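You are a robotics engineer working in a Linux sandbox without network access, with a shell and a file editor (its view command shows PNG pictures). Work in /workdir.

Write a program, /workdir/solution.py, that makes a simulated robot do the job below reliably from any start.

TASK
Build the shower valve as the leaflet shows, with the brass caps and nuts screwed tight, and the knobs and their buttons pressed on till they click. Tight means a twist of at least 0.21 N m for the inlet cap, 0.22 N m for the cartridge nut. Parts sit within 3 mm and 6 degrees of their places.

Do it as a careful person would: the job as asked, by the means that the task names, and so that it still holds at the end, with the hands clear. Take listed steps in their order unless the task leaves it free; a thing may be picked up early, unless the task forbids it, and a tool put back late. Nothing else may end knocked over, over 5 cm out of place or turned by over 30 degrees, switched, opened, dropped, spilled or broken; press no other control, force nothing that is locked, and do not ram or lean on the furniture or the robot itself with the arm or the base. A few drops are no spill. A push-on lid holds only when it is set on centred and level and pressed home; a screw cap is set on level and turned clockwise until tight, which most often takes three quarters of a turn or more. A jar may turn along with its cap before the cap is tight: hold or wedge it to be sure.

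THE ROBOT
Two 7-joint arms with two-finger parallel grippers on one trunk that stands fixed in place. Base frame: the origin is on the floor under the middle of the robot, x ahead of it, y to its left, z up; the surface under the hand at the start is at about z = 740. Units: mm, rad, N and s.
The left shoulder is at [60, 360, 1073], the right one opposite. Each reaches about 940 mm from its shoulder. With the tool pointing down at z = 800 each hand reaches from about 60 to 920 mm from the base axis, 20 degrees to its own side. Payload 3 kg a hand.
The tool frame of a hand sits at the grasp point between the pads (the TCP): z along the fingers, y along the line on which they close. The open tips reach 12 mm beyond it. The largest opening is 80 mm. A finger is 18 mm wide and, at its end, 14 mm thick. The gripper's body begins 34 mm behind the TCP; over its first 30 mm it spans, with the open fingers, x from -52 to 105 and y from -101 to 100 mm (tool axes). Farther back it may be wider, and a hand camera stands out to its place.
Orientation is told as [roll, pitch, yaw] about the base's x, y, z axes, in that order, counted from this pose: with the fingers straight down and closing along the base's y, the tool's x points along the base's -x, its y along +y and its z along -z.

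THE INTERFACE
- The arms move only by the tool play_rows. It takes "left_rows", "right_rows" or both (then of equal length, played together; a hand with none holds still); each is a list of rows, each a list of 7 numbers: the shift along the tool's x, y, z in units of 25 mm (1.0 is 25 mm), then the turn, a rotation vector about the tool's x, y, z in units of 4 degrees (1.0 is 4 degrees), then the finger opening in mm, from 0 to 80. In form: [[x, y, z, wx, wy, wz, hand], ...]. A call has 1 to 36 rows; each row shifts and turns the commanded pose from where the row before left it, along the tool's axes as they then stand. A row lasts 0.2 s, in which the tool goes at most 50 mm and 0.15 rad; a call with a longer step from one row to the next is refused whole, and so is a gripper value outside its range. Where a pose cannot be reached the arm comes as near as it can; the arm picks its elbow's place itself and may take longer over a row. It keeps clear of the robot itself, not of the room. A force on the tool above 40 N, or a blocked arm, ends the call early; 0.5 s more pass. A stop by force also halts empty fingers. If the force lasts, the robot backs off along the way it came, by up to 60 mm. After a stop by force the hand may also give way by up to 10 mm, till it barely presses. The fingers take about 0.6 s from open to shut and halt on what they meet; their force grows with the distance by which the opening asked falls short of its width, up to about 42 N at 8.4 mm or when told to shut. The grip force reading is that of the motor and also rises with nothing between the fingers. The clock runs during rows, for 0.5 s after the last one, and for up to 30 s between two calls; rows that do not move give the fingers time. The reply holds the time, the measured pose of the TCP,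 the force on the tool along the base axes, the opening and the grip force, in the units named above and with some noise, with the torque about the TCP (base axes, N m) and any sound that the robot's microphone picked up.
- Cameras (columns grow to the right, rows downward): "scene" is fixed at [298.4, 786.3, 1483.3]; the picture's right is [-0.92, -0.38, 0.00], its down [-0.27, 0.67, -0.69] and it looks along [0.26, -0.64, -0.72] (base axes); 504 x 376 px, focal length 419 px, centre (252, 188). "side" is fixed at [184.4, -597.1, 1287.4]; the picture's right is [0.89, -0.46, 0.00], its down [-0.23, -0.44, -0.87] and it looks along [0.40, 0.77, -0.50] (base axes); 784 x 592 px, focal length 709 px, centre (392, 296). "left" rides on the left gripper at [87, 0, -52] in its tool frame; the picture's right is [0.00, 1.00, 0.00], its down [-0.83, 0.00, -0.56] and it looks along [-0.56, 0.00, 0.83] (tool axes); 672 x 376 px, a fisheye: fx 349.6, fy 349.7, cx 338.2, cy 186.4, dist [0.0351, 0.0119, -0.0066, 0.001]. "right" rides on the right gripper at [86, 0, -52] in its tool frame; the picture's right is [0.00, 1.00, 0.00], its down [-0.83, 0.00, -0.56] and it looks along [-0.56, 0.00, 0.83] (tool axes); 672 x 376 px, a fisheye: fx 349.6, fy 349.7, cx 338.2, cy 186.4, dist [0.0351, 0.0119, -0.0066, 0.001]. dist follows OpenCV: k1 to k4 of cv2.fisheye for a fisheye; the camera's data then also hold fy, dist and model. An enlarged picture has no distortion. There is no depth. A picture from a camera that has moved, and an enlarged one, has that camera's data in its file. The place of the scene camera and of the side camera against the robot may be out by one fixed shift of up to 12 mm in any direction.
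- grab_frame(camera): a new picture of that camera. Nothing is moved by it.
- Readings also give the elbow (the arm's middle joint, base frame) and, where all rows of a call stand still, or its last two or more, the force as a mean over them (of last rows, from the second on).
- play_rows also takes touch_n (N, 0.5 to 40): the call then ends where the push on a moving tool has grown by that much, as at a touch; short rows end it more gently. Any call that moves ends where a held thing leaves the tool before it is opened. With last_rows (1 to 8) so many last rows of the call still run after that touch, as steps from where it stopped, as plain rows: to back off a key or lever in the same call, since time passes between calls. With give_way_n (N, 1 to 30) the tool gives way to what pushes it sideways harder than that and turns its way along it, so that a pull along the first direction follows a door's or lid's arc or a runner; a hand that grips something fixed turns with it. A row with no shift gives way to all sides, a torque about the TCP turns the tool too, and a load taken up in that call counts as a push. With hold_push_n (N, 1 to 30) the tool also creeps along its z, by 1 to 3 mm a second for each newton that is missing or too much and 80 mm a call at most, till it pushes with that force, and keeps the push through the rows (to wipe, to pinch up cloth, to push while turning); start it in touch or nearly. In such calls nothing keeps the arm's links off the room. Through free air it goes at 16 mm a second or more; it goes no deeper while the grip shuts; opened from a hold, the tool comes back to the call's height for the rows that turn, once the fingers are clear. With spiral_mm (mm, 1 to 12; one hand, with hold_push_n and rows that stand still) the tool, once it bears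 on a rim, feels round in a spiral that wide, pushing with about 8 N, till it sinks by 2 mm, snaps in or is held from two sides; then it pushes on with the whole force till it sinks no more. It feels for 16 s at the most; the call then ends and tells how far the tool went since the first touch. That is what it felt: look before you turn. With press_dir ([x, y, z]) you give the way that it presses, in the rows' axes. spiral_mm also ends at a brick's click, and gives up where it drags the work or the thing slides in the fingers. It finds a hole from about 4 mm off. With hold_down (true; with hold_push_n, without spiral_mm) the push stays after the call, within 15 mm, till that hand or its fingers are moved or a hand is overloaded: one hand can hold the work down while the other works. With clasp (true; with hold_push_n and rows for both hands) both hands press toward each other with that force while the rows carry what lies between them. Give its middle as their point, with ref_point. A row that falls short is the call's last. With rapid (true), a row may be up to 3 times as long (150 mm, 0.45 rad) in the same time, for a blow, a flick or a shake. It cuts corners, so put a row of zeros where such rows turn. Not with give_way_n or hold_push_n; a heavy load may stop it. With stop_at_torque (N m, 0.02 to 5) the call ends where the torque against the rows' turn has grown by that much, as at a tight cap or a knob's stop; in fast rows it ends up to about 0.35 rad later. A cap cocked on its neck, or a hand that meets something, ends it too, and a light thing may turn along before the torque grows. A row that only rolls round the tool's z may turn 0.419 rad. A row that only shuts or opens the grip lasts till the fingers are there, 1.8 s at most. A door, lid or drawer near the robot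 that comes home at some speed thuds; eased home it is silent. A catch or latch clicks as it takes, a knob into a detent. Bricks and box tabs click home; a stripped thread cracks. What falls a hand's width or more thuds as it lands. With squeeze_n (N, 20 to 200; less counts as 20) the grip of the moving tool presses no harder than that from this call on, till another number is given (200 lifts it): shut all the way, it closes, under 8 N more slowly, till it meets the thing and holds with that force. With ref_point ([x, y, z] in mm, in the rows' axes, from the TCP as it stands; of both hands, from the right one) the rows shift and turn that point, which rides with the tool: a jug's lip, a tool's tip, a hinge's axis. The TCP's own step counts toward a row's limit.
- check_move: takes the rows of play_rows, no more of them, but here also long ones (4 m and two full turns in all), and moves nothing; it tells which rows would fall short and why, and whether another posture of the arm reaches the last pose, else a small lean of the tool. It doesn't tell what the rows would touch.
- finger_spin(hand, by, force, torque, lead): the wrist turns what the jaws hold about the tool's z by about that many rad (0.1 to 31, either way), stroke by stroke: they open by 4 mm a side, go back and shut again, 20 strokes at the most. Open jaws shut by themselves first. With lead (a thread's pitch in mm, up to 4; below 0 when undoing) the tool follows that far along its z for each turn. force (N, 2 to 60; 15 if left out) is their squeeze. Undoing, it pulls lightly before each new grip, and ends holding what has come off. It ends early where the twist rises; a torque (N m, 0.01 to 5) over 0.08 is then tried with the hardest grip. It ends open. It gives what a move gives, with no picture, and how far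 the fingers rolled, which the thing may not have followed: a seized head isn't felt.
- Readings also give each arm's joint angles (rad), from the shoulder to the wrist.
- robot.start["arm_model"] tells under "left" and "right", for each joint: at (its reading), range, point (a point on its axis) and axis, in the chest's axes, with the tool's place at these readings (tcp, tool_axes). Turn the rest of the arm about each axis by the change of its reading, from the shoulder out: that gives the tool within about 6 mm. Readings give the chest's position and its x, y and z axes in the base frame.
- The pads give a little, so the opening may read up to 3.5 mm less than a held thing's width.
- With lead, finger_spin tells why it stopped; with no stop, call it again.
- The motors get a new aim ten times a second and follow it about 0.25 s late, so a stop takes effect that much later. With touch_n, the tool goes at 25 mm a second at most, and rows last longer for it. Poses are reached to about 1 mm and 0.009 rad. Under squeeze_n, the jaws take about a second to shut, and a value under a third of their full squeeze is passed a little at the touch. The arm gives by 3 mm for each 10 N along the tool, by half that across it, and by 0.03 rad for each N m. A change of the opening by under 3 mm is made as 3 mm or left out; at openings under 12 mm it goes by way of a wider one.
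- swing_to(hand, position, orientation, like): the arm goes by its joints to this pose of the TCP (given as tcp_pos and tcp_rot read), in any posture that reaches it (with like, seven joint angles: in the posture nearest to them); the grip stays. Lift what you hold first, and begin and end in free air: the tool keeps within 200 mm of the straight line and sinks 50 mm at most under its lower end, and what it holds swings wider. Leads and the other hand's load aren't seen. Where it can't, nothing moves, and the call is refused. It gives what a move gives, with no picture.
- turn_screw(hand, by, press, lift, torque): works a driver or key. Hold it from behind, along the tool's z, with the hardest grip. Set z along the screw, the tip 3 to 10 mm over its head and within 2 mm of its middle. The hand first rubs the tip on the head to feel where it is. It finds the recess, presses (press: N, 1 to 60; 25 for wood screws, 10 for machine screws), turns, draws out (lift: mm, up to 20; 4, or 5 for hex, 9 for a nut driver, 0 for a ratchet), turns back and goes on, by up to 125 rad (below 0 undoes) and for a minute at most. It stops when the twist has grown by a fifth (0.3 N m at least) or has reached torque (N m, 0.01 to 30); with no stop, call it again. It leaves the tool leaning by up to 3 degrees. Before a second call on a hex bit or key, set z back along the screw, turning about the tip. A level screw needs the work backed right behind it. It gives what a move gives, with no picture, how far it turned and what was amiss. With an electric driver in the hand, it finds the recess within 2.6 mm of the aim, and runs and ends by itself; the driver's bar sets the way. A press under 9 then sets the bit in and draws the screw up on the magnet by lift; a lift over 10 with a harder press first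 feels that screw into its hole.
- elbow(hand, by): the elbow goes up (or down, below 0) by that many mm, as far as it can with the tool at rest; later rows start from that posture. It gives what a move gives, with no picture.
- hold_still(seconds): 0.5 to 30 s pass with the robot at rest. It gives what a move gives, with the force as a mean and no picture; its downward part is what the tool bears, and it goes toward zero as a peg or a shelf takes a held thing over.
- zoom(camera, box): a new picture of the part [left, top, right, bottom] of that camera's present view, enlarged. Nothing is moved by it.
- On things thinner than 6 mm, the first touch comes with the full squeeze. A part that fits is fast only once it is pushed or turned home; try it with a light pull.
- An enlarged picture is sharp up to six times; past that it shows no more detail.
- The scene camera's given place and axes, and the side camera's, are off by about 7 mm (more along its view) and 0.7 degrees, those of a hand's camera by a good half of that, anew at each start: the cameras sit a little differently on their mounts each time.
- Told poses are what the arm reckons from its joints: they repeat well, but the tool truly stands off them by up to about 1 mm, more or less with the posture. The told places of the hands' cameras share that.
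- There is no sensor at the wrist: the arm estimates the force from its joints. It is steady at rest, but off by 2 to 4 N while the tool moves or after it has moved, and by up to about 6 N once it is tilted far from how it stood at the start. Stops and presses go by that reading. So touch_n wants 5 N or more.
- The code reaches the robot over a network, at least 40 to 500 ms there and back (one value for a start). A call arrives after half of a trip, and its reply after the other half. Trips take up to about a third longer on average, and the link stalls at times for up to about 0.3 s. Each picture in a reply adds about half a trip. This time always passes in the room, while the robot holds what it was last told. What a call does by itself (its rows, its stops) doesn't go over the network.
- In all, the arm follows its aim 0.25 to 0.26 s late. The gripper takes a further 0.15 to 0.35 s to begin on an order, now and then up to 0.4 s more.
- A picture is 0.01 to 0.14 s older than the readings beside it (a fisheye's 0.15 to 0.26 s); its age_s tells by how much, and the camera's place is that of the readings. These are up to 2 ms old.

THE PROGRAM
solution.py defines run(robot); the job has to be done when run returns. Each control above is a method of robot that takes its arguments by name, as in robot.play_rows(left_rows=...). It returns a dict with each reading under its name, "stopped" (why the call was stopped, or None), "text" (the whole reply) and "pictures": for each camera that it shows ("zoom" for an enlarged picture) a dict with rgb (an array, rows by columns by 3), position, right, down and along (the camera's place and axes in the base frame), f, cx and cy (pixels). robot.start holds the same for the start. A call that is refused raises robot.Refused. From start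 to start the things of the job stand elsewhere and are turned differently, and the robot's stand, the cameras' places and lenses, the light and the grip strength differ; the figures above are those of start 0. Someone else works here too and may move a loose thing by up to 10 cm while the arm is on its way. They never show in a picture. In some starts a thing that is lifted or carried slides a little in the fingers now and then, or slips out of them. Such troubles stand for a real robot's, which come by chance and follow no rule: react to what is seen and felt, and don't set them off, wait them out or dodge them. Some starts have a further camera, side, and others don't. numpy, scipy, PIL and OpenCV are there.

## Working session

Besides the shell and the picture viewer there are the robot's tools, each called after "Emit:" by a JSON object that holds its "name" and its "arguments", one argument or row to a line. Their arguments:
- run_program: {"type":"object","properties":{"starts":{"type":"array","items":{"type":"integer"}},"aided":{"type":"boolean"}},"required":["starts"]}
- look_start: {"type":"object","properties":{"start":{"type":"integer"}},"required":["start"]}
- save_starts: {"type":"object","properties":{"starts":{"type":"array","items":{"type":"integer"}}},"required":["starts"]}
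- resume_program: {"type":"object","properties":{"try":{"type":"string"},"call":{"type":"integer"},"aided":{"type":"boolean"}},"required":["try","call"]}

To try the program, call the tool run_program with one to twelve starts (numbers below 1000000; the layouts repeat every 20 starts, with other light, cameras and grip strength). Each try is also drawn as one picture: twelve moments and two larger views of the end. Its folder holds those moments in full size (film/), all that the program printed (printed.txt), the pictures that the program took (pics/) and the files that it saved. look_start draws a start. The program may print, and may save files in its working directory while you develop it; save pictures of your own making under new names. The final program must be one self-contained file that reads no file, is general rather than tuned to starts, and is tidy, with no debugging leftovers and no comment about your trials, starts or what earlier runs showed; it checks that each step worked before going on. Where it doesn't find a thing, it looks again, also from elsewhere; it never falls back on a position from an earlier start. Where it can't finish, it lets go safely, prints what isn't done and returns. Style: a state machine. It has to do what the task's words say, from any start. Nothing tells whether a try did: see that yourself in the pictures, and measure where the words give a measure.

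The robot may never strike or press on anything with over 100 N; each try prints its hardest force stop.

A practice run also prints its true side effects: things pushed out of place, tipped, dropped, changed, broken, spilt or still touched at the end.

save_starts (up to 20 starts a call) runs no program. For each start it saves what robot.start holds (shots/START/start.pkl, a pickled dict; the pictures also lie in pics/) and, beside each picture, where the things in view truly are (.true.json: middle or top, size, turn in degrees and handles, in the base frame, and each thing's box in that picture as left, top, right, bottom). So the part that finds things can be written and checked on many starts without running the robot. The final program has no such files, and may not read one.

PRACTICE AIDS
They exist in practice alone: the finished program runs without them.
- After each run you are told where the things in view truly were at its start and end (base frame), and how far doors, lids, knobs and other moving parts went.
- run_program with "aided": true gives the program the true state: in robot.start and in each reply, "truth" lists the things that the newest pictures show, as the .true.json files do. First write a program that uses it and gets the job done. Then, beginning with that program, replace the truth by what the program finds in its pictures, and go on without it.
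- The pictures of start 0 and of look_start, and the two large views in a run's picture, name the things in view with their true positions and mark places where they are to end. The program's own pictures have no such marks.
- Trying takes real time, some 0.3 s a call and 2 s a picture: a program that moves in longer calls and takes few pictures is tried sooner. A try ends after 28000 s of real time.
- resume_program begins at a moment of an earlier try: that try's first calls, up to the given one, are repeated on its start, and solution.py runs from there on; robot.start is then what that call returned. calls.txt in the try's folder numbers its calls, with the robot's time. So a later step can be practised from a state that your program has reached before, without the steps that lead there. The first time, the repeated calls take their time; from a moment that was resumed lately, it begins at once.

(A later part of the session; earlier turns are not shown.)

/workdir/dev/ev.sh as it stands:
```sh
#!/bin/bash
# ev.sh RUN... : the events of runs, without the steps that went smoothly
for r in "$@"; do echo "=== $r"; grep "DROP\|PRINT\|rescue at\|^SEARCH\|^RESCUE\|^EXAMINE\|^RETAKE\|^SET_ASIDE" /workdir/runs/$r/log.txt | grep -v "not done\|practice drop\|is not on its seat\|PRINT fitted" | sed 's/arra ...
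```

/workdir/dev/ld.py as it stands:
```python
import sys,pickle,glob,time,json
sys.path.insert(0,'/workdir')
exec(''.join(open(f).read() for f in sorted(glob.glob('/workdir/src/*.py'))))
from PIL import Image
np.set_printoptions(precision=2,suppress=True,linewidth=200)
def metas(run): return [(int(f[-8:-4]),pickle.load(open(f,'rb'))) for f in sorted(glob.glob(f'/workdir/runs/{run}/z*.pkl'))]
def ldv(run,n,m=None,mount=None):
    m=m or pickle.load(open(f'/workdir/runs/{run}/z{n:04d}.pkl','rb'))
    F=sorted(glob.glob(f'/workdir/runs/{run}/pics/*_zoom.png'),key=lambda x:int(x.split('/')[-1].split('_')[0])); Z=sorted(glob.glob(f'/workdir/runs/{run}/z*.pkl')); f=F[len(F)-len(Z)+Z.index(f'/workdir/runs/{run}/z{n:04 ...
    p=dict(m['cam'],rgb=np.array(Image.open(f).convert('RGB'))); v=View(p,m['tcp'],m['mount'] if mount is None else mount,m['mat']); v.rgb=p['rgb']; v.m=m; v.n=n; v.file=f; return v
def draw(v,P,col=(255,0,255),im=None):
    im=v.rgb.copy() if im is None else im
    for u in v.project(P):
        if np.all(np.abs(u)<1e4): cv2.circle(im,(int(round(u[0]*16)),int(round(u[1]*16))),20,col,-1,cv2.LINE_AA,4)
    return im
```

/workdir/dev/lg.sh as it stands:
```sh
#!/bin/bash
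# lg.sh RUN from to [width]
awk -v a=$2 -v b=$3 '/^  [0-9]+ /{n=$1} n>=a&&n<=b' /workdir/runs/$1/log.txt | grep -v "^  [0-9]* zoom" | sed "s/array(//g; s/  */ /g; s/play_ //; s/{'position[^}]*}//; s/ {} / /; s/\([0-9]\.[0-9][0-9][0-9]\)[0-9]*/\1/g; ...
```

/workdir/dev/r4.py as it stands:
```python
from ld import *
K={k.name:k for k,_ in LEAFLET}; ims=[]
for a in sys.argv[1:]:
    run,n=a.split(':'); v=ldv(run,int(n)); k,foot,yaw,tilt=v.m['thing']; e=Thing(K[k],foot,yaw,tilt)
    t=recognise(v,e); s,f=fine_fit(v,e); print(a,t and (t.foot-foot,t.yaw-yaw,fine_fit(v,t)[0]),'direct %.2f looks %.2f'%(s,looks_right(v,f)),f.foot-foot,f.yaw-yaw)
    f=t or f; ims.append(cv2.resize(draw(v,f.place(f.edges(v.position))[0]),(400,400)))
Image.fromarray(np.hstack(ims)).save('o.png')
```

```bash
cd /workdir; dev/ev.sh 048_start64 048_start65 048_start66 048_start67
```

```text
=== 048_start64

 DROP check valve COLD row 5/15 at [51. 0.] foot 65 | near@181 examine@193 examine@195 examine@195 set_aside@201 CHOOSE: no hand can get at check valve | near@208 examine@220 examine@222 examine@222 CHOOSE: no hand can get at check valve | valve@223  rescue at [85.8 78.6 1.5 ] yaw 3.4 opening 35 truth-found ([-0.1, 1.0, 6.5 ]), 90, 119.0, [737.0, 759.0]) | rescue@225 set_aside@228 PICK: check valve OTHERWAY | PICK: fingers did not find check valve | near@250 examine@266 examine@268 examine@268 set_aside@278 
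 DROP gauze strainer HOT row 5/15 at [-58. 0.] foot 68 | near@328 PICK: gauze strainer is not where it was | near@366 examine@378 examine@381 PICK: gauze strainer is not where it was | near@388 examine@400 examine@402 PICK: gauze strainer OTHERWAY | PICK: gauze strainer is not where it was | near@411 examine@424 examine@426 PICK: gauze strainer is not where it was | near@430 examine@442 examine@444 valve@446 all@452 examine@532 examine@534 examine@534 PICK: gauze strainer is not where it was | near@538 examine@550 examine@552 PICK: gauze strainer is not where it was | near@557 examine@570 examine@572 PICK: gauze strainer is not where it was | near@576 examine@588 examine@590 PICK: gauze strainer is not where it was | near@594 examine@607 examine@609 PICK: gauze strainer is not where it was | near@613 examine@625 examine@627 PICK: gauze strainer is not where it was | near@632 examine@645 examine@647 PICK: gauze strainer is not where it was | 
=== 048_start65

 DROP check valve HOT row 7/23 at [-98. -9.] foot 11 | near@147 set_aside@187 
 DROP check valve COLD row 4/14 at [-35. 5.] foot 65 | near@216 examine@230 examine@232 examine@232 set_aside@238 set_aside@251 set_aside@309 
 DROP inlet cap HOT row 3/11 at [-18. 3.] foot 77 | inlet cap is not home yet, 4.5 mm over its seat | retake@365 
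 DROP inlet cap COLD row 2/23 at [-0. -0.] foot 77 | inlet cap is not home yet, 4.7 mm over its seat | retake@441 
 DROP thermostat car TEMP row 4/31 at [-33. -22.] foot 65 | near@531 examine@546 set_aside@558 
 DROP cartridge nut TEMP row 7/15 at [ 65. -56.] foot 53 | near@639 
 DROP cartridge nut FLOW row 4/46 at [15. 11.] foot 107 | near@747 PICK: cartridge nut OTHERWAY | set_aside@769 set_aside@785 set_aside@798 
 DROP chrome sleeve TEMP row 3/23 at [-13. -14.] foot 107 | near@901 examine@914 examine@916 examine@918 valve@921 all@923 examine@1002 examine@1008 valve@1011 all@1014 examine@1093 examine@1099 valve@1102 
 DROP gone | 
 DROP stop ring TEMP row 5/14 at [51. -3.] foot 102 | near@1170 near@1203 valve@1215  rescue at [ 0.9 5.2 82.8] yaw -2.3 opening 39 truth-found ([-0.2, -3.8, -7.8]), 180, 97.0, [810.0, 819.0]) | rescue@1217 set_aside@1220 SET_ASIDE: left arm was stopped: stopped in row 2 (left hand): force on tool passed its limit at 65 N (readings are from | set_aside@1222 SET_ASIDE: left arm was stopped: stopped in row 3 (left hand): held thing left tool | near@1226 valve@1239  rescue at [ 0.4 5.9 82.8] yaw 1.3 opening 39 truth-found ([-0.7 , -4.5, -7.8]), 180, 97.0, [810.0, 819.0]) | rescue@1241 set_aside@1244 SET_ASIDE: left arm was stopped: stopped in row 3 (left hand): force on tool passed its limit at 51 N (readings are from | near@1248 valve@1260  rescue at [ 0.1 5.6 82.8] yaw -1.8 opening 39 truth-found ([-0.4, -4.2, -7.8]), 180, 97.0, [810.0, 819.0]) | rescue@1262 set_aside@1265 SET_ASIDE: left arm was stopped: stopped in row 2 (left hand): force on tool passed its limit at 60 N (readings are from | near@1269 valve@1281  rescue at [ 1.9 9.4 82.8] yaw -1.3 opening 40 truth-found ([-2.2, -8.0, -7.8]), 180, 97.0, [810.0, 819.0]) | rescue@1283 set_aside@1286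 SET_ASIDE: left arm was stopped: stopped in row 2 (left hand): force on tool passed its limit at 43 N (readings are from | set_aside@1288 SET_ASIDE: left arm was stopped: stopped in row 3 (left hand): held thing left tool | near@1292 valve@1304  rescue at [-0.1 5.4 82.8] yaw 0.7 opening 40 truth-found ([-0.2, -4.0, -7.8]), 180, 97.0, [810.0, 819.0]) | rescue@1306 set_aside@1309 SET_ASIDE: left arm was stopped: stopped in row 2 (left hand): force on tool passed its limit at 41 N (readings are from | set_aside@1311 SET_ASIDE: left arm was stopped: stopped in row 3 (left hand): held thing left tool | near@1315 valve@1327  rescue at [-0.7 5.6 82.8] yaw -2.8 opening 41 truth-found ([ 0.4, -4.3, -7.8]), 180, 97.0, [810.0, 819.0]) | rescue@1329 set_aside@1332 SET_ASIDE: left arm was stopped: stopped in row 3 (left hand): held thing left tool | near@1336 valve@1349  rescue at [ 11.8 -115.1 76.8] yaw -0.7 opening 42 truth-found ([-12.1 , 116.5, -1.8]), 180, 97.0, [810.0, 819.0]) | rescue@1351 RESCUE: fingers did not find stop ring on valve | near@1356 valve@1369  rescue at [ 6.0 62.5 76.8] yaw -0.0 opening 42 truth-found ([ -6.3, -61.1, -1.8]), 180, 97.0, [810.0, 819.0]) | rescue@1371 RESCUE: fingers did not find stop ring on valve | near@1376 valve@1389  rescue at [-0.2 5.7 82.8] yaw -3.4 opening 41 truth-found ([-0.0, -4.3, -7.8]), 180, 97.0, [810.0, 819.0]) | rescue@1391 set_aside@1394 SET_ASIDE: left arm was stopped: stopped in row 2 (left hand): force on tool passed its limit at 40 N (readings are from | set_aside@1396 SET_ASIDE: left arm was stopped: stopped in row 3 (left hand): held thing left tool | 
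=== 048_start66

 DROP check valve COLD row 3/16 at [ -7. -17.] foot 65 | near@178 
 DROP gauze strainer COLD row 13/23 at [-84. 124.] foot 29 | near@250 
 DROP inlet cap HOT row 6/31 at [-71. -44.] foot 38 | near@303 
 DROP thermostat car TEMP row 2/33 at [-0. 0.] foot 65 | thermostat cartridge is not home yet, 14.6 mm over its seat | retake@521 CARRY: flow cartridge has slid in fingers | set_aside@559 CARRY: flow cartridge has slid in fingers | set_aside@580 PICK: flow cartridge is not where it was | near@593 examine@605 set_aside@613 set_aside@626 SET_ASIDE: right arm was stopped: out of reach | RECOVER: right arm was stopped: out of reach | RECOVER: right arm was stopped: out of reach | RECOVER: right arm was stopped: out of reach | RECOVER: right arm was stopped: out of reach | RECOVER: right arm was stopped: out of reach | RECOVER: right arm was stopped: out of reach | RECOVER: right arm was stopped: out of reach | RECOVER: right arm was stopped: out of reach | RECOVER: right arm was stopped: out of reach | RECOVER: right arm was stopped: out of reach | RECOVER: right arm was stopped: out of reach | RECOVER: right arm was stopped: out of reach | RECOVER: right arm was stopped: out of reach | FINISH: right arm was stopped: out of reach | 
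=== 048_start67

 DROP check valve HOT row 2/20 at [0. 0.] foot 65 | valve@154  rescue at [-0.1 3.7 59.2] yaw -1.5 opening 34 truth-found ([-0.2 , -0.6, -2.2]), 51, 2.0, [783.0, 810.0]) | rescue@156 set_aside@159 PICK: check valve OTHERWAY | set_aside@192 set_aside@204 
 DROP check valve COLD row 8/10 at [-100. -28.] foot 11 | near@227 examine@240 examine@242 examine@242 set_aside@248 set_aside@264 
 DROP gauze strainer HOT row 4/16 at [ 20. -16.] foot 71 | near@316 set_aside@354 
 DROP inlet cap COLD row 5/22 at [ 6. -38.] foot 77 | near@478 PICK: inlet cap OTHERWAY | CHOOSE: no hand can get at inlet cap | near@495 PICK: inlet cap OTHERWAY | CHOOSE: no hand can get at inlet cap | near@518 PICK: inlet cap OTHERWAY | CHOOSE: no hand can get at inlet cap | near@535 PICK: inlet cap OTHERWAY | CHOOSE: no hand can get at inlet cap | near@558 PICK: inlet cap OTHERWAY | CHOOSE: no hand can get at inlet cap | near@581 PICK: inlet cap OTHERWAY | CHOOSE: no hand can get at inlet cap | near@598 PICK: inlet cap OTHERWAY | 
```

```bash
cd /workdir && grep -B2 "recognise gauze" runs/048_start64/log.txt | sed -n 1,40p | grep "zoom\|recog" | sed 's/array//g; s/  */ /g' | cut -c1-170 | tail -14; grep -B2 "recognise inlet" runs/048_start67/log.txt | grep "zoom\|recog" | sed 's/array//g; s/  */ /g' | cut -c1-170 | tail -4;  dev/lg.sh 048_start66 622 634 230; dev/lg.sh 048_start64 198 226 200 | grep -v "n=7 p\|loose missing"
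```

```text
 381 zoom [271, 32, 407, 168] tcp=[ 711.6 -144.5 874.5] cmd-meas=[-0.25 -0.06 0.4 ]
 recognise gauze strainer (([ 756.63, -171.84, 740. ]), np.float64(0.04), 1.6) truth-found (([-326.63, 319.84, 48.8 ]), 0, 46.0, [792.0, 807.0])
 387 zoom [271, 32, 403, 164] tcp=[ 755.7 -155.3 894.1] cmd-meas=[ 0.2 -0.06 -0.03]
 recognise gauze strainer None truth-found (([-326.63, 319.84, 48.8 ]), 0, 46.0, [792.0, 807.0])
 402 zoom [272, 33, 404, 165] tcp=[ 771.9 -171.6 890.1] cmd-meas=[ 0.08 -0.35 0.27]
 recognise gauze strainer (([ 758.5 , -176.52, 740. ]), np.float64(-1.47), 1.6) truth-found (([-328.5 , 324.52, 48.8 ]), 0, 46.0, [792.0, 807.0])
 406 zoom [273, 31, 405, 162] tcp=[ 756.9 -159.9 894.6] cmd-meas=[-0.03 -0.21 -0.53]
 recognise gauze strainer (([ 757.4 , -175.55, 740. ]), np.float64(0.04), 1.6) truth-found (([-327.4 , 323.55, 48.8 ]), 0, 46.0, [792.0, 807.0])
 410 zoom [272, 32, 404, 164] tcp=[ 773.7 -175. 893.9] cmd-meas=[0.18 0.11 0.17]
 recognise gauze strainer None truth-found (([-327.4 , 323.55, 48.8 ]), 0, 46.0, [792.0, 807.0])
 426 zoom [272, 33, 404, 165] tcp=[ 771.5 -171.8 889.8] cmd-meas=[ 0.48 -0.15 0.57]
 recognise gauze strainer (([ 758.79, -177.22, 740. ]), np.float64(-1.52), 1.6) truth-found (([-328.79, 325.22, 48.8 ]), 0, 46.0, [792.0, 807.0])
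 429 zoom [271, 33, 403, 164] tcp=[ 757.4 -161.1 893.9] cmd-meas=[0.64 0.35 0.17]
 recognise gauze strainer None truth-found (([-328.79, 325.22, 48.8 ]), 0, 46.0, [792.0, 807.0])
 596 zoom [259, 0, 419, 160] tcp=[517.7 -19.7 895.7] cmd-meas=[ 0.04 -0.42 0.67]
 recognise inlet cap (([507.7 , -60.71, 740. ]), np.float64(-0.67), 1.6) truth-found (([-0.7 , 0.71, 0.6 ]), 90, 52.0, [735.0, 776.0])
 619 zoom [259, 0, 418, 159] tcp=[ 496.2 -101. 896.6] cmd-meas=[ 0.26 0.32 -0.23]
 recognise inlet cap (([506.78, -60.23, 740. ]), np.float64(-0.68), 1.6) truth-found (([0.22, 0.23, 0.6 ]), 90, 52.0, [735.0, 776.0])
 622 r n=17 p=[364.6,275.5,895.9] r=[0.0,-0.002,1.178] F=[1.5,-1.5,0.5] Tz=-0.14 w=40.7 g=0.1 q=[1.4,0.7,-0.3,1.5,0.2,0.9,-0.2] 
 recognise flow cartridge ([358.19,259.22,740. ]),np.float64(-1.92),1.6) truth-found ([-3.19,-9.22,0.6 ]),84,-19.0,[735.0,773.0])
 624 r n=7 p=[356.3,255.7,829.8] r=[0.0,-0.581,1.218] F=[0.5,0.6,-1.2] Tz=-0.03 w=40.7 g=0.0 q=[1.0,0.7,0.2,2.0,0.5,-0.1,-0.6] 
 625 r n=18 {touch_n: 8.0} p=[357.1,256.9,758.5] r=[0.002,-0.58,1.217] F=[0.3,-0.4,-0.1] Tz=-0.02 w=40.7 g=0.0 q=[1.0,0.9,0.2,1.9,0.5,-0.2,-0.6] 
 626 r n=1 {squeeze_n: 200} p=[357.2,256.9,758.6] r=[0.002,-0.58,1.217] F=[0.3,-0.5,-0.1] Tz=-0.01 w=25.5 g=35.0 q=[1.0,0.9,0.2,1.9,0.5,-0.2,-0.6] 
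SET_ASIDE 7 call 626
 628 r n=25 p=[325.5,123.5,780.2] r=[0.002,0.895,2.683] F=[-2.2,-0.7,-2.5] Tz=0.0 w=25.5 g=35.2 q=[1.7,0.7,-0.5,2.0,-0.8,0.9,-0.7] 
 629 r n=20 {touch_n: 8.0} p=[325.9,123.4,765.6] r=[0.002,0.897,2.681] F=[-1.3,-0.2,-0.9] Tz=0.18 w=25.5 g=35.0 q=[1.7,0.8,-0.5,2.0,-0.8,0.8,-0.7] row 10 (right hand): TOUCH 
 630 r n=1 p=[325.9,123.4,765.6] r=[0.002,0.897,2.681] F=[-1.3,-0.1,-0.6] Tz=0.18 w=43.3 g=0.0 q=[1.7,0.8,-0.5,2.0,-0.8,0.8,-0.7] 
 631 r n=6 p=[325.8,123.1,877.7] r=[0.002,0.896,2.683] F=[-0.8,0.3,-3.1] Tz=-0.11 w=43.3 g=0.0 q=[1.8,0.5,-0.5,2.1,-0.8,1.0,-0.8] [right hand out of reach,approached as far as the arm can: row 5 (row 5: the arm would meet the othe
PRINT SET_ASIDE: the right arm was stopped: out of reach
RECOVER 7 call 631
 632 r n=2 p=[325.9,123.2,877.4] r=[0.002,0.897,2.681] F=[-0.7,0.3,-3.1] Tz=-0.11 w=43.3 g=0.0 q=[1.8,0.5,-0.5,2.1,-0.8,1.0,-0.8] [right hand out of reach,approached as far as the arm can: row 1 (row 1: the arm would meet the othe
PRINT RECOVER: the right arm was stopped: out of reach
RECOVER 7 call 632
 633 r n=2 p=[325.9,123.2,877.4] r=[0.002,0.897,2.681] F=[-0.7,0.3,-3.1] Tz=-0.09 w=43.3 g=0.0 q=[1.8,0.5,-0.5,2.1,-0.8,1.0,-0.8] [right hand out of reach,approached as far as the arm can: row 1 (row 1: the arm would meet the othe
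PRINT RECOVER: the right arm was stopped: out of reach
RECOVER 7 call 633
 634 r n=2 p=[325.9,123.2,877.4] r=[0.002,0.897,2.681] F=[-0.7,0.3,-3.1] Tz=-0.1 w=43.3 g=0.0 q=[1.8,0.5,-0.5,2.1,-0.8,1.0,-0.8] [right hand out of reach,approached as far as the arm can: row 1 (row 1: the arm would meet the other
PRINT RECOVER: the right arm was stopped: out of reach
RECOVER 7 call 634
 recognise thermostat cartridge ([562.75,54.07,740. ]),np.float64(-0.0),0.0) truth-found ([-0.75,0.93,10. ]),0,132.0,[740.0,804.0])
 199 r n=3 p=[562.1,53.8,851.6] r=[0.002,0.002,1.569] F=[0.8,1.0,1.4] Tz=0.12 w=32.1 g=0.1 q=[0.5,0.6,0.2,1.8,-0.2,0.7,-0.8] 
 200 r n=18 {touch_n: 8.0} p=[562.3,54.3,780.7] r=[0.002,0.004,1.571] F=[0.2,1.0,0.9] Tz=0.09 w=32.1 g=0.1 q=[0.5,0.8,0.2,1.8,-0.2,0.6,-0.7] 
 201 r n=1 {squeeze_n: 200} p=[562.3,54.2,780.4] r=[0.002,0.002,1.569] F=[-0.1,1.0,0.9] Tz=0.11 w=16.5 g=34.8 q=[0.5,0.8,0.2,1.8,-0.2,0.6,-0.7] 
SET_ASIDE 1 call 201
 203 r n=11 p=[582.0,-20.4,796.1] r=[0.0,0.0,1.366] F=[1.5,2.4,-1.4] Tz=-0.04 w=16.5 g=35.1 q=[0.4,0.6,0.2,1.9,-0.2,0.6,-0.7] 
 204 r n=20 {touch_n: 8.0} p=[582.4,-20.2,780.5] r=[0.002,0.0,1.366] F=[0.6,1.3,-0.2] Tz=0.13 w=16.5 g=35.0 q=[0.4,0.7,0.2,1.9,-0.2,0.6,-0.7] row 11 (right hand): TOUCH 
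 205 r n=1 p=[582.3,-20.3,780.4] r=[0.002,0.0,1.366] F=[0.4,1.1,-0.4] Tz=0.12 w=35.4 g=0.0 q=[0.4,0.7,0.2,1.9,-0.2,0.6,-0.7] 
 206 r n=6 p=[581.5,-20.4,914.8] r=[0.002,0.0,1.366] F=[0.8,0.3,-1.2] Tz=0.08 w=35.4 g=0.1 q=[0.4,0.4,0.2,1.9,-0.1,0.8,-0.7] 
 207 swing r n=0  p=[582.5,-20.5,914.7] r=[0.002,-0.002,1.366] F=[2.3,2.0,-0.8] Tz=0.05 w=35.4 g=0.0 q=[0.6,0.4,0.0,1.9,-0.0,0.8,-0.8] 
CHOOSE 1 call 207
PRINT CHOOSE: no hand can get at the check valve
RECOVER 1 call 207
 208 r n=1 p=[581.5,-20.1,914.9] r=[0.002,0.0,1.366] F=[2.6,1.5,-0.8] Tz=0.07 w=35.4 g=0.0 q=[0.6,0.4,0.0,1.9,-0.0,0.8,-0.8] 
CHOOSE 1 call 208
SEARCH_NEAR 1 call 208
 210 r n=16 p=[432.0,52.9,1060.0] r=[0.002,-0.002,0.0] F=[1.5,2.6,-1.6] Tz=0.1 w=35.4 g=0.0 q=[0.8,0.0,0.0,2.1,0.0,1.0,0.8] 
 suspects [(check val,[518.,32.])),(check val,[934.,344.])),(check val,[ 934.,-248.]))]
CHOOSE 1 call 220
EXAMINE 1 call 220
 221 r n=11 p=[530.3,42.7,893.4] r=[0.0,0.002,0.7] F=[0.1,0.9,-1.4] Tz=0.15 w=35.4 g=0.0 q=[0.7,0.4,0.0,2.0,-0.0,0.8,0.0] 
 recognise check valve ([516.67,30.3 ,740. ]),np.float64(0.5),1.6) truth-found ([-0.67,0.7 ,0. ]),90,119.0,[737.0,759.0])
CHOOSE 1 call 222
EXAMINE 1 call 222
CHOOSE 1 call 222
EXAMINE 1 call 222
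CHOOSE 1 call 222
PRINT CHOOSE: no hand can get at the check valve
RECOVER 1 call 222
 223 r n=1 p=[530.4,42.7,915.6] r=[0.0,0.002,0.7] F=[1.5,0.5,-2.3] Tz=0.1 w=35.4 g=0.1 q=[0.7,0.4,0.0,1.9,-0.0,0.8,0.0] 
CHOOSE 1 call 223
SEARCH_VALVE 1 call 223
 224 r n=12 p=[430.4,-62.4,1042.8] r=[0.0,0.0,1.567] F=[0.5,1.1,-1.8] Tz=0.08 w=80.1 g=0.0 q=[0.6,-0.2,0.1,2.4,0.0,1.0,-0.9] 
 rescue at [85.81 78.61 1.5 ] yaw 3.40 opening 35 truth-found ([-0.17,1.06,6.5 ]),90,119.0,[737.0,759.0])
RESCUE 1 call 225
 226 r n=17 p=[515.7,29.7,915.0] r=[0.002,0.002,-2.882] F=[-0.1,2.2,-1.9] Tz=0.08 w=34.5 g=0.1 q=[0.6,0.4,0.1,2.0,-0.1,0.8,-2.7] 
```

```bash
cd /workdir/dev && python3 r4.py 048_start64:387 048_start64:406 048_start67:596 | cut -c1-150; cp o.png o1.png; grep -n "SEARCH_VALVE" -A4 ../runs/048_start64/log.txt | grep zoom | cut -c1-40; dev=1; ../dev/lg.sh 048_start64 326 368 900 | grep "loose\|suspects\|recog\|strainer" | cut -c1-600
```

```text
048_start64:387 None direct 0.33 looks 0.84 [-0.14  0.54  0.  ] -0.0003537639755635674
048_start64:406 (array([-1.1 ,  0.97,  0.  ]), np.float64(1.5113766492780352), np.float64(0.34713317602872845)) direct 0.36 looks 1.00 [ 2.38 -2.47  0
048_start67:596 (array([ 0.7 , -0.51,  0.  ]), np.float64(-0.6670093242884696), np.float64(0.9625)) direct 0.42 looks 0.80 [1.7  2.65 0.  ] -2.6834576
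241-  225 zoom [168, 0, 508, 190] tcp=[ 
PRINT CHECK: the gauze strainer is not on its seat
 loose missing [] [(trim plat,[565.,249.])),(chrome sl,[361.,350.])),(chrome sl,[ 370.,-338.])),(black kno,[285.,235.])),(flow cart,[390.,458.])),(stop ring,[ 522.,-177.])),(inlet cap,[ 447.,-234.])),(cartridge,[292.,-69.])),(chrome kn,[ 597.,-265.])),(gauze str,[ 314.,-169.])),(inlet cap,[476.,285.])),(cartridge,[533.,-93.])),(blue knob,[430.,223.])),(red knob ,[336.,20.])),(thermosta,[582.,-20.])),(gauze str,[748.,62.]))]
 gauze strainer left [ 314. -169.2 740. ] yaw -1.57 pitch 0.00 gap 29 cpu 1.3
 recognise gauze strainer ([ 313.21,-169.22,740. ]),np.float64(0.0),0.0) truth-found ([-0.21,0.22,-0.5 ]),0,46.0,[740.0,755.0])
 held gauze strainer [20.4 -0.2] truth-exp ([-0.3 ,0.22,0.5 ]),0,46.0,[740.0,755.0])
 held gauze strainer [20.4 -0.2] truth-exp ([-0.5 ,1.02,0.4 ]),0,46.0,[807.0,822.0])
PRINT fitted: gauze strainer on HOT
 gauze strainer left [747.6 61.6 740. ] yaw -1.57 pitch 0.00 gap 52 cpu 0.5
 recognise gauze strainer None truth-found ([-317.6,86.4,52.5]),0,46.0,[792.0,807.0])
PRINT PICK: the gauze strainer is not where it was
```

View /workdir/dev/o1.png

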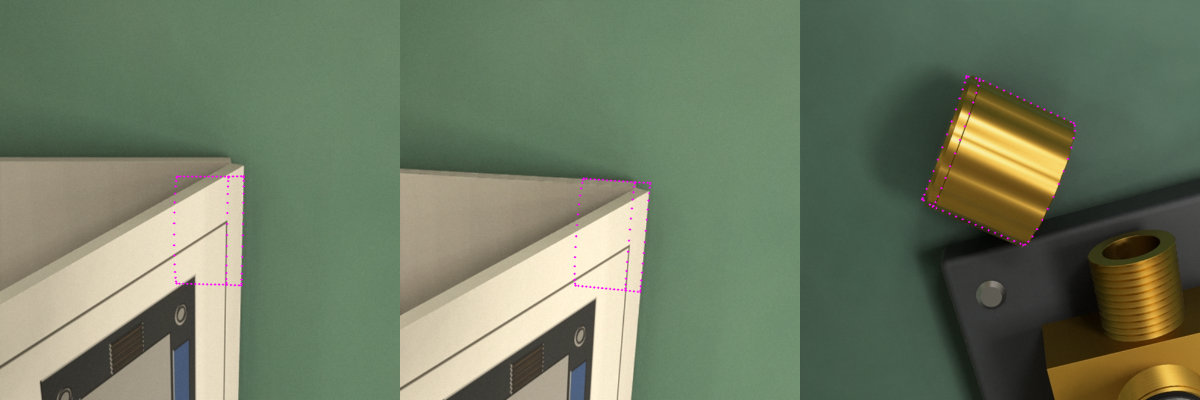

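```bash
cd /workdir && dev/lg.sh 048_start66 550 594 200 | grep -v "n=7 p\|loose missing" | sed 's/F=\[[^]]*\] Tz=[^ ]* //; s/q=\[[^]]*\]//' | cut -c1-170
```

```text
 550 swing l n=0  p=[479.7,-27.5,915.1] r=[-0.002,-0.002,-1.566] w=79.8 g=0.1  
 match [0.16 0.1 0. ] 0.877
PICK 7 call 551
 552 l n=12 p=[404.8,289.8,904.6] r=[-0.002,0.0,-1.566] w=31.5 g=0.1  
 recognise flow cartridge ([405.36,330.49,740. ]),np.float64(-0.05),0.0) truth-found ([-0.36,-0.49,10. ]),0,13.0,[740.0,804.0])
 554 l n=3 p=[405.3,331.1,851.3] r=[-0.002,0.002,-1.62] w=31.5 g=0.1  
 555 l n=18 {touch_n: 8.0} p=[405.1,330.8,780.7] r=[-0.002,0.004,-1.62] w=31.5 g=0.0  
 556 l n=1 {squeeze_n: 200} p=[405.0,330.8,780.7] r=[-0.002,0.004,-1.62] w=16.7 g=35.1  
 held flow cartridge [16.7 0.2] truth-exp ([ 0.05,-0.59,10. ]),0,13.0,[740.0,804.0])
CARRY 7 call 557
 558 l n=26 p=[481.0,14.7,842.8] r=[0.0,-0.002,-1.571] w=16.3 g=34.8  
 held flow cartridge [16.3 -1.2] truth-exp ([-1. ,-0.38,6.9 ]),1,12.0,[798.0,863.0])
PRINT CARRY: the flow cartridge has slid in the fingers
RECOVER 7 call 559
SET_ASIDE 7 call 559
 561 l n=15 p=[330.0,93.0,811.8] r=[0.0,-0.002,-1.571] w=16.3 g=35.1  
 562 l n=20 {touch_n: 8.0} p=[330.5,92.4,783.8] r=[0.0,-0.002,-1.571] w=16.3 g=35.3  row 16 (left hand): TOUCH 
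 563 l n=1 p=[330.5,92.4,783.8] r=[0.0,-0.002,-1.571] w=36.5 g=0.2  
 564 l n=6 p=[330.6,92.8,916.1] r=[0.0,-0.002,-1.571] w=36.5 g=0.0  
 565 swing l n=0  p=[330.2,92.3,915.3] r=[-0.002,-0.002,-1.571] w=36.5 g=0.0  
CHOOSE 7 call 565
 566 l n=1 p=[330.1,92.1,915.4] r=[0.0,-0.002,-1.571] w=36.5 g=0.0  
 567 swing l n=0  p=[249.7,639.9,1050.4] r=[-0.002,0.0,-0.005] w=36.5 g=0.1  
 568 swing r n=0  p=[600.4,-301.1,1049.9] r=[-0.004,0.0,0.0] w=0.0 g=27.3  
 flow cartridge right [330. 92. 740.] yaw 1.57 pitch 0.00 gap 33 cpu 1.0
SIGHT 7 call 569
 570 r n=18 p=[479.7,55.0,915.6] r=[-0.003,-0.004,1.574] w=79.4 g=0.0  
 571 swing r n=0  p=[480.6,56.0,915.1] r=[0.002,0.003,1.574] w=79.4 g=0.1  
 match [-0.14 -0.34 0. ] 0.940
PICK 7 call 572
 573 r n=9 p=[330.0,133.6,904.0] r=[-0.003,-0.002,1.574] w=31.9 g=0.0  
 recognise flow cartridge ([329.72,91.42,740. ]),np.float64(0.02),0.0) truth-found ([ 0.28,0.58,10. ]),0,12.0,[740.0,804.0])
 575 r n=3 p=[329.7,91.1,850.6] r=[-0.002,-0.002,1.592] w=31.9 g=0.1  
 576 r n=18 {touch_n: 8.0} p=[329.6,91.3,780.7] r=[-0.004,-0.002,1.592] w=31.9 g=0.0  
 577 r n=1 {squeeze_n: 200} p=[329.6,91.2,780.7] r=[-0.002,-0.002,1.592] w=16.7 g=34.7  
 held flow cartridge [16.7 0.4] truth-exp ([ 0.37,0.55,10. ]),0,12.0,[740.0,804.0])
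CARRY 7 call 578
 579 r n=15 p=[480.3,14.6,845.1] r=[-0.002,-0.009,1.576] w=8.0 g=35.3  
 held flow cartridge [ 8. -5.] truth-exp ([-0.34,12.01,-6.4 ]),29,11.0,[785.0,856.0])
PRINT CARRY: the flow cartridge has slid in the fingers
RECOVER 7 call 580
SET_ASIDE 7 call 580
 582 r n=15 p=[329.8,91.8,811.6] r=[0.002,-0.002,1.409] w=8.0 g=34.6  
 583 r n=20 {touch_n: 8.0} p=[330.2,92.1,797.3] r=[0.002,-0.002,1.409] w=8.0 g=34.8  row 10 (right hand): TOUCH 
 584 r n=13 {touch_n: 8.0} p=[330.2,92.2,797.3] r=[0.002,-0.002,1.409] w=8.0 g=35.5  row 4 (right hand): TOUCH 
 585 r n=1 p=[330.2,92.1,797.2] r=[0.002,-0.002,1.409] w=36.1 g=0.1  
 586 r n=5 p=[329.6,92.0,915.5] r=[0.002,-0.002,1.409] w=36.1 g=0.0  
 587 swing r n=0  p=[330.0,91.8,915.0] r=[0.003,-0.002,1.409] w=36.1 g=0.1  
CHOOSE 7 call 587
 flow cartridge right [330. 92. 740.] yaw 1.67 pitch 0.00 gap 32 cpu 1.0
SIGHT 7 call 588
 589 r n=8 p=[480.5,55.4,914.8] r=[-0.004,-0.002,1.572] w=79.8 g=0.2  
 match [-0.36 -0.15 0. ] 0.930
PICK 7 call 590
 591 r n=9 p=[325.7,133.1,905.3] r=[0.0,0.0,1.665] w=32.3 g=0.0  
 recognise flow cartridge None truth-found ([ -2.,-16.,-8.]),84,-7.0,[735.0,773.0])
PRINT PICK: the flow cartridge is not where it was
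RECOVER 7 call 592
 593 r n=1 p=[325.8,133.1,914.8] r=[0.0,0.0,1.665] w=32.3 g=0.0  
CHOOSE 7 call 593
SEARCH_NEAR 7 call 593
```

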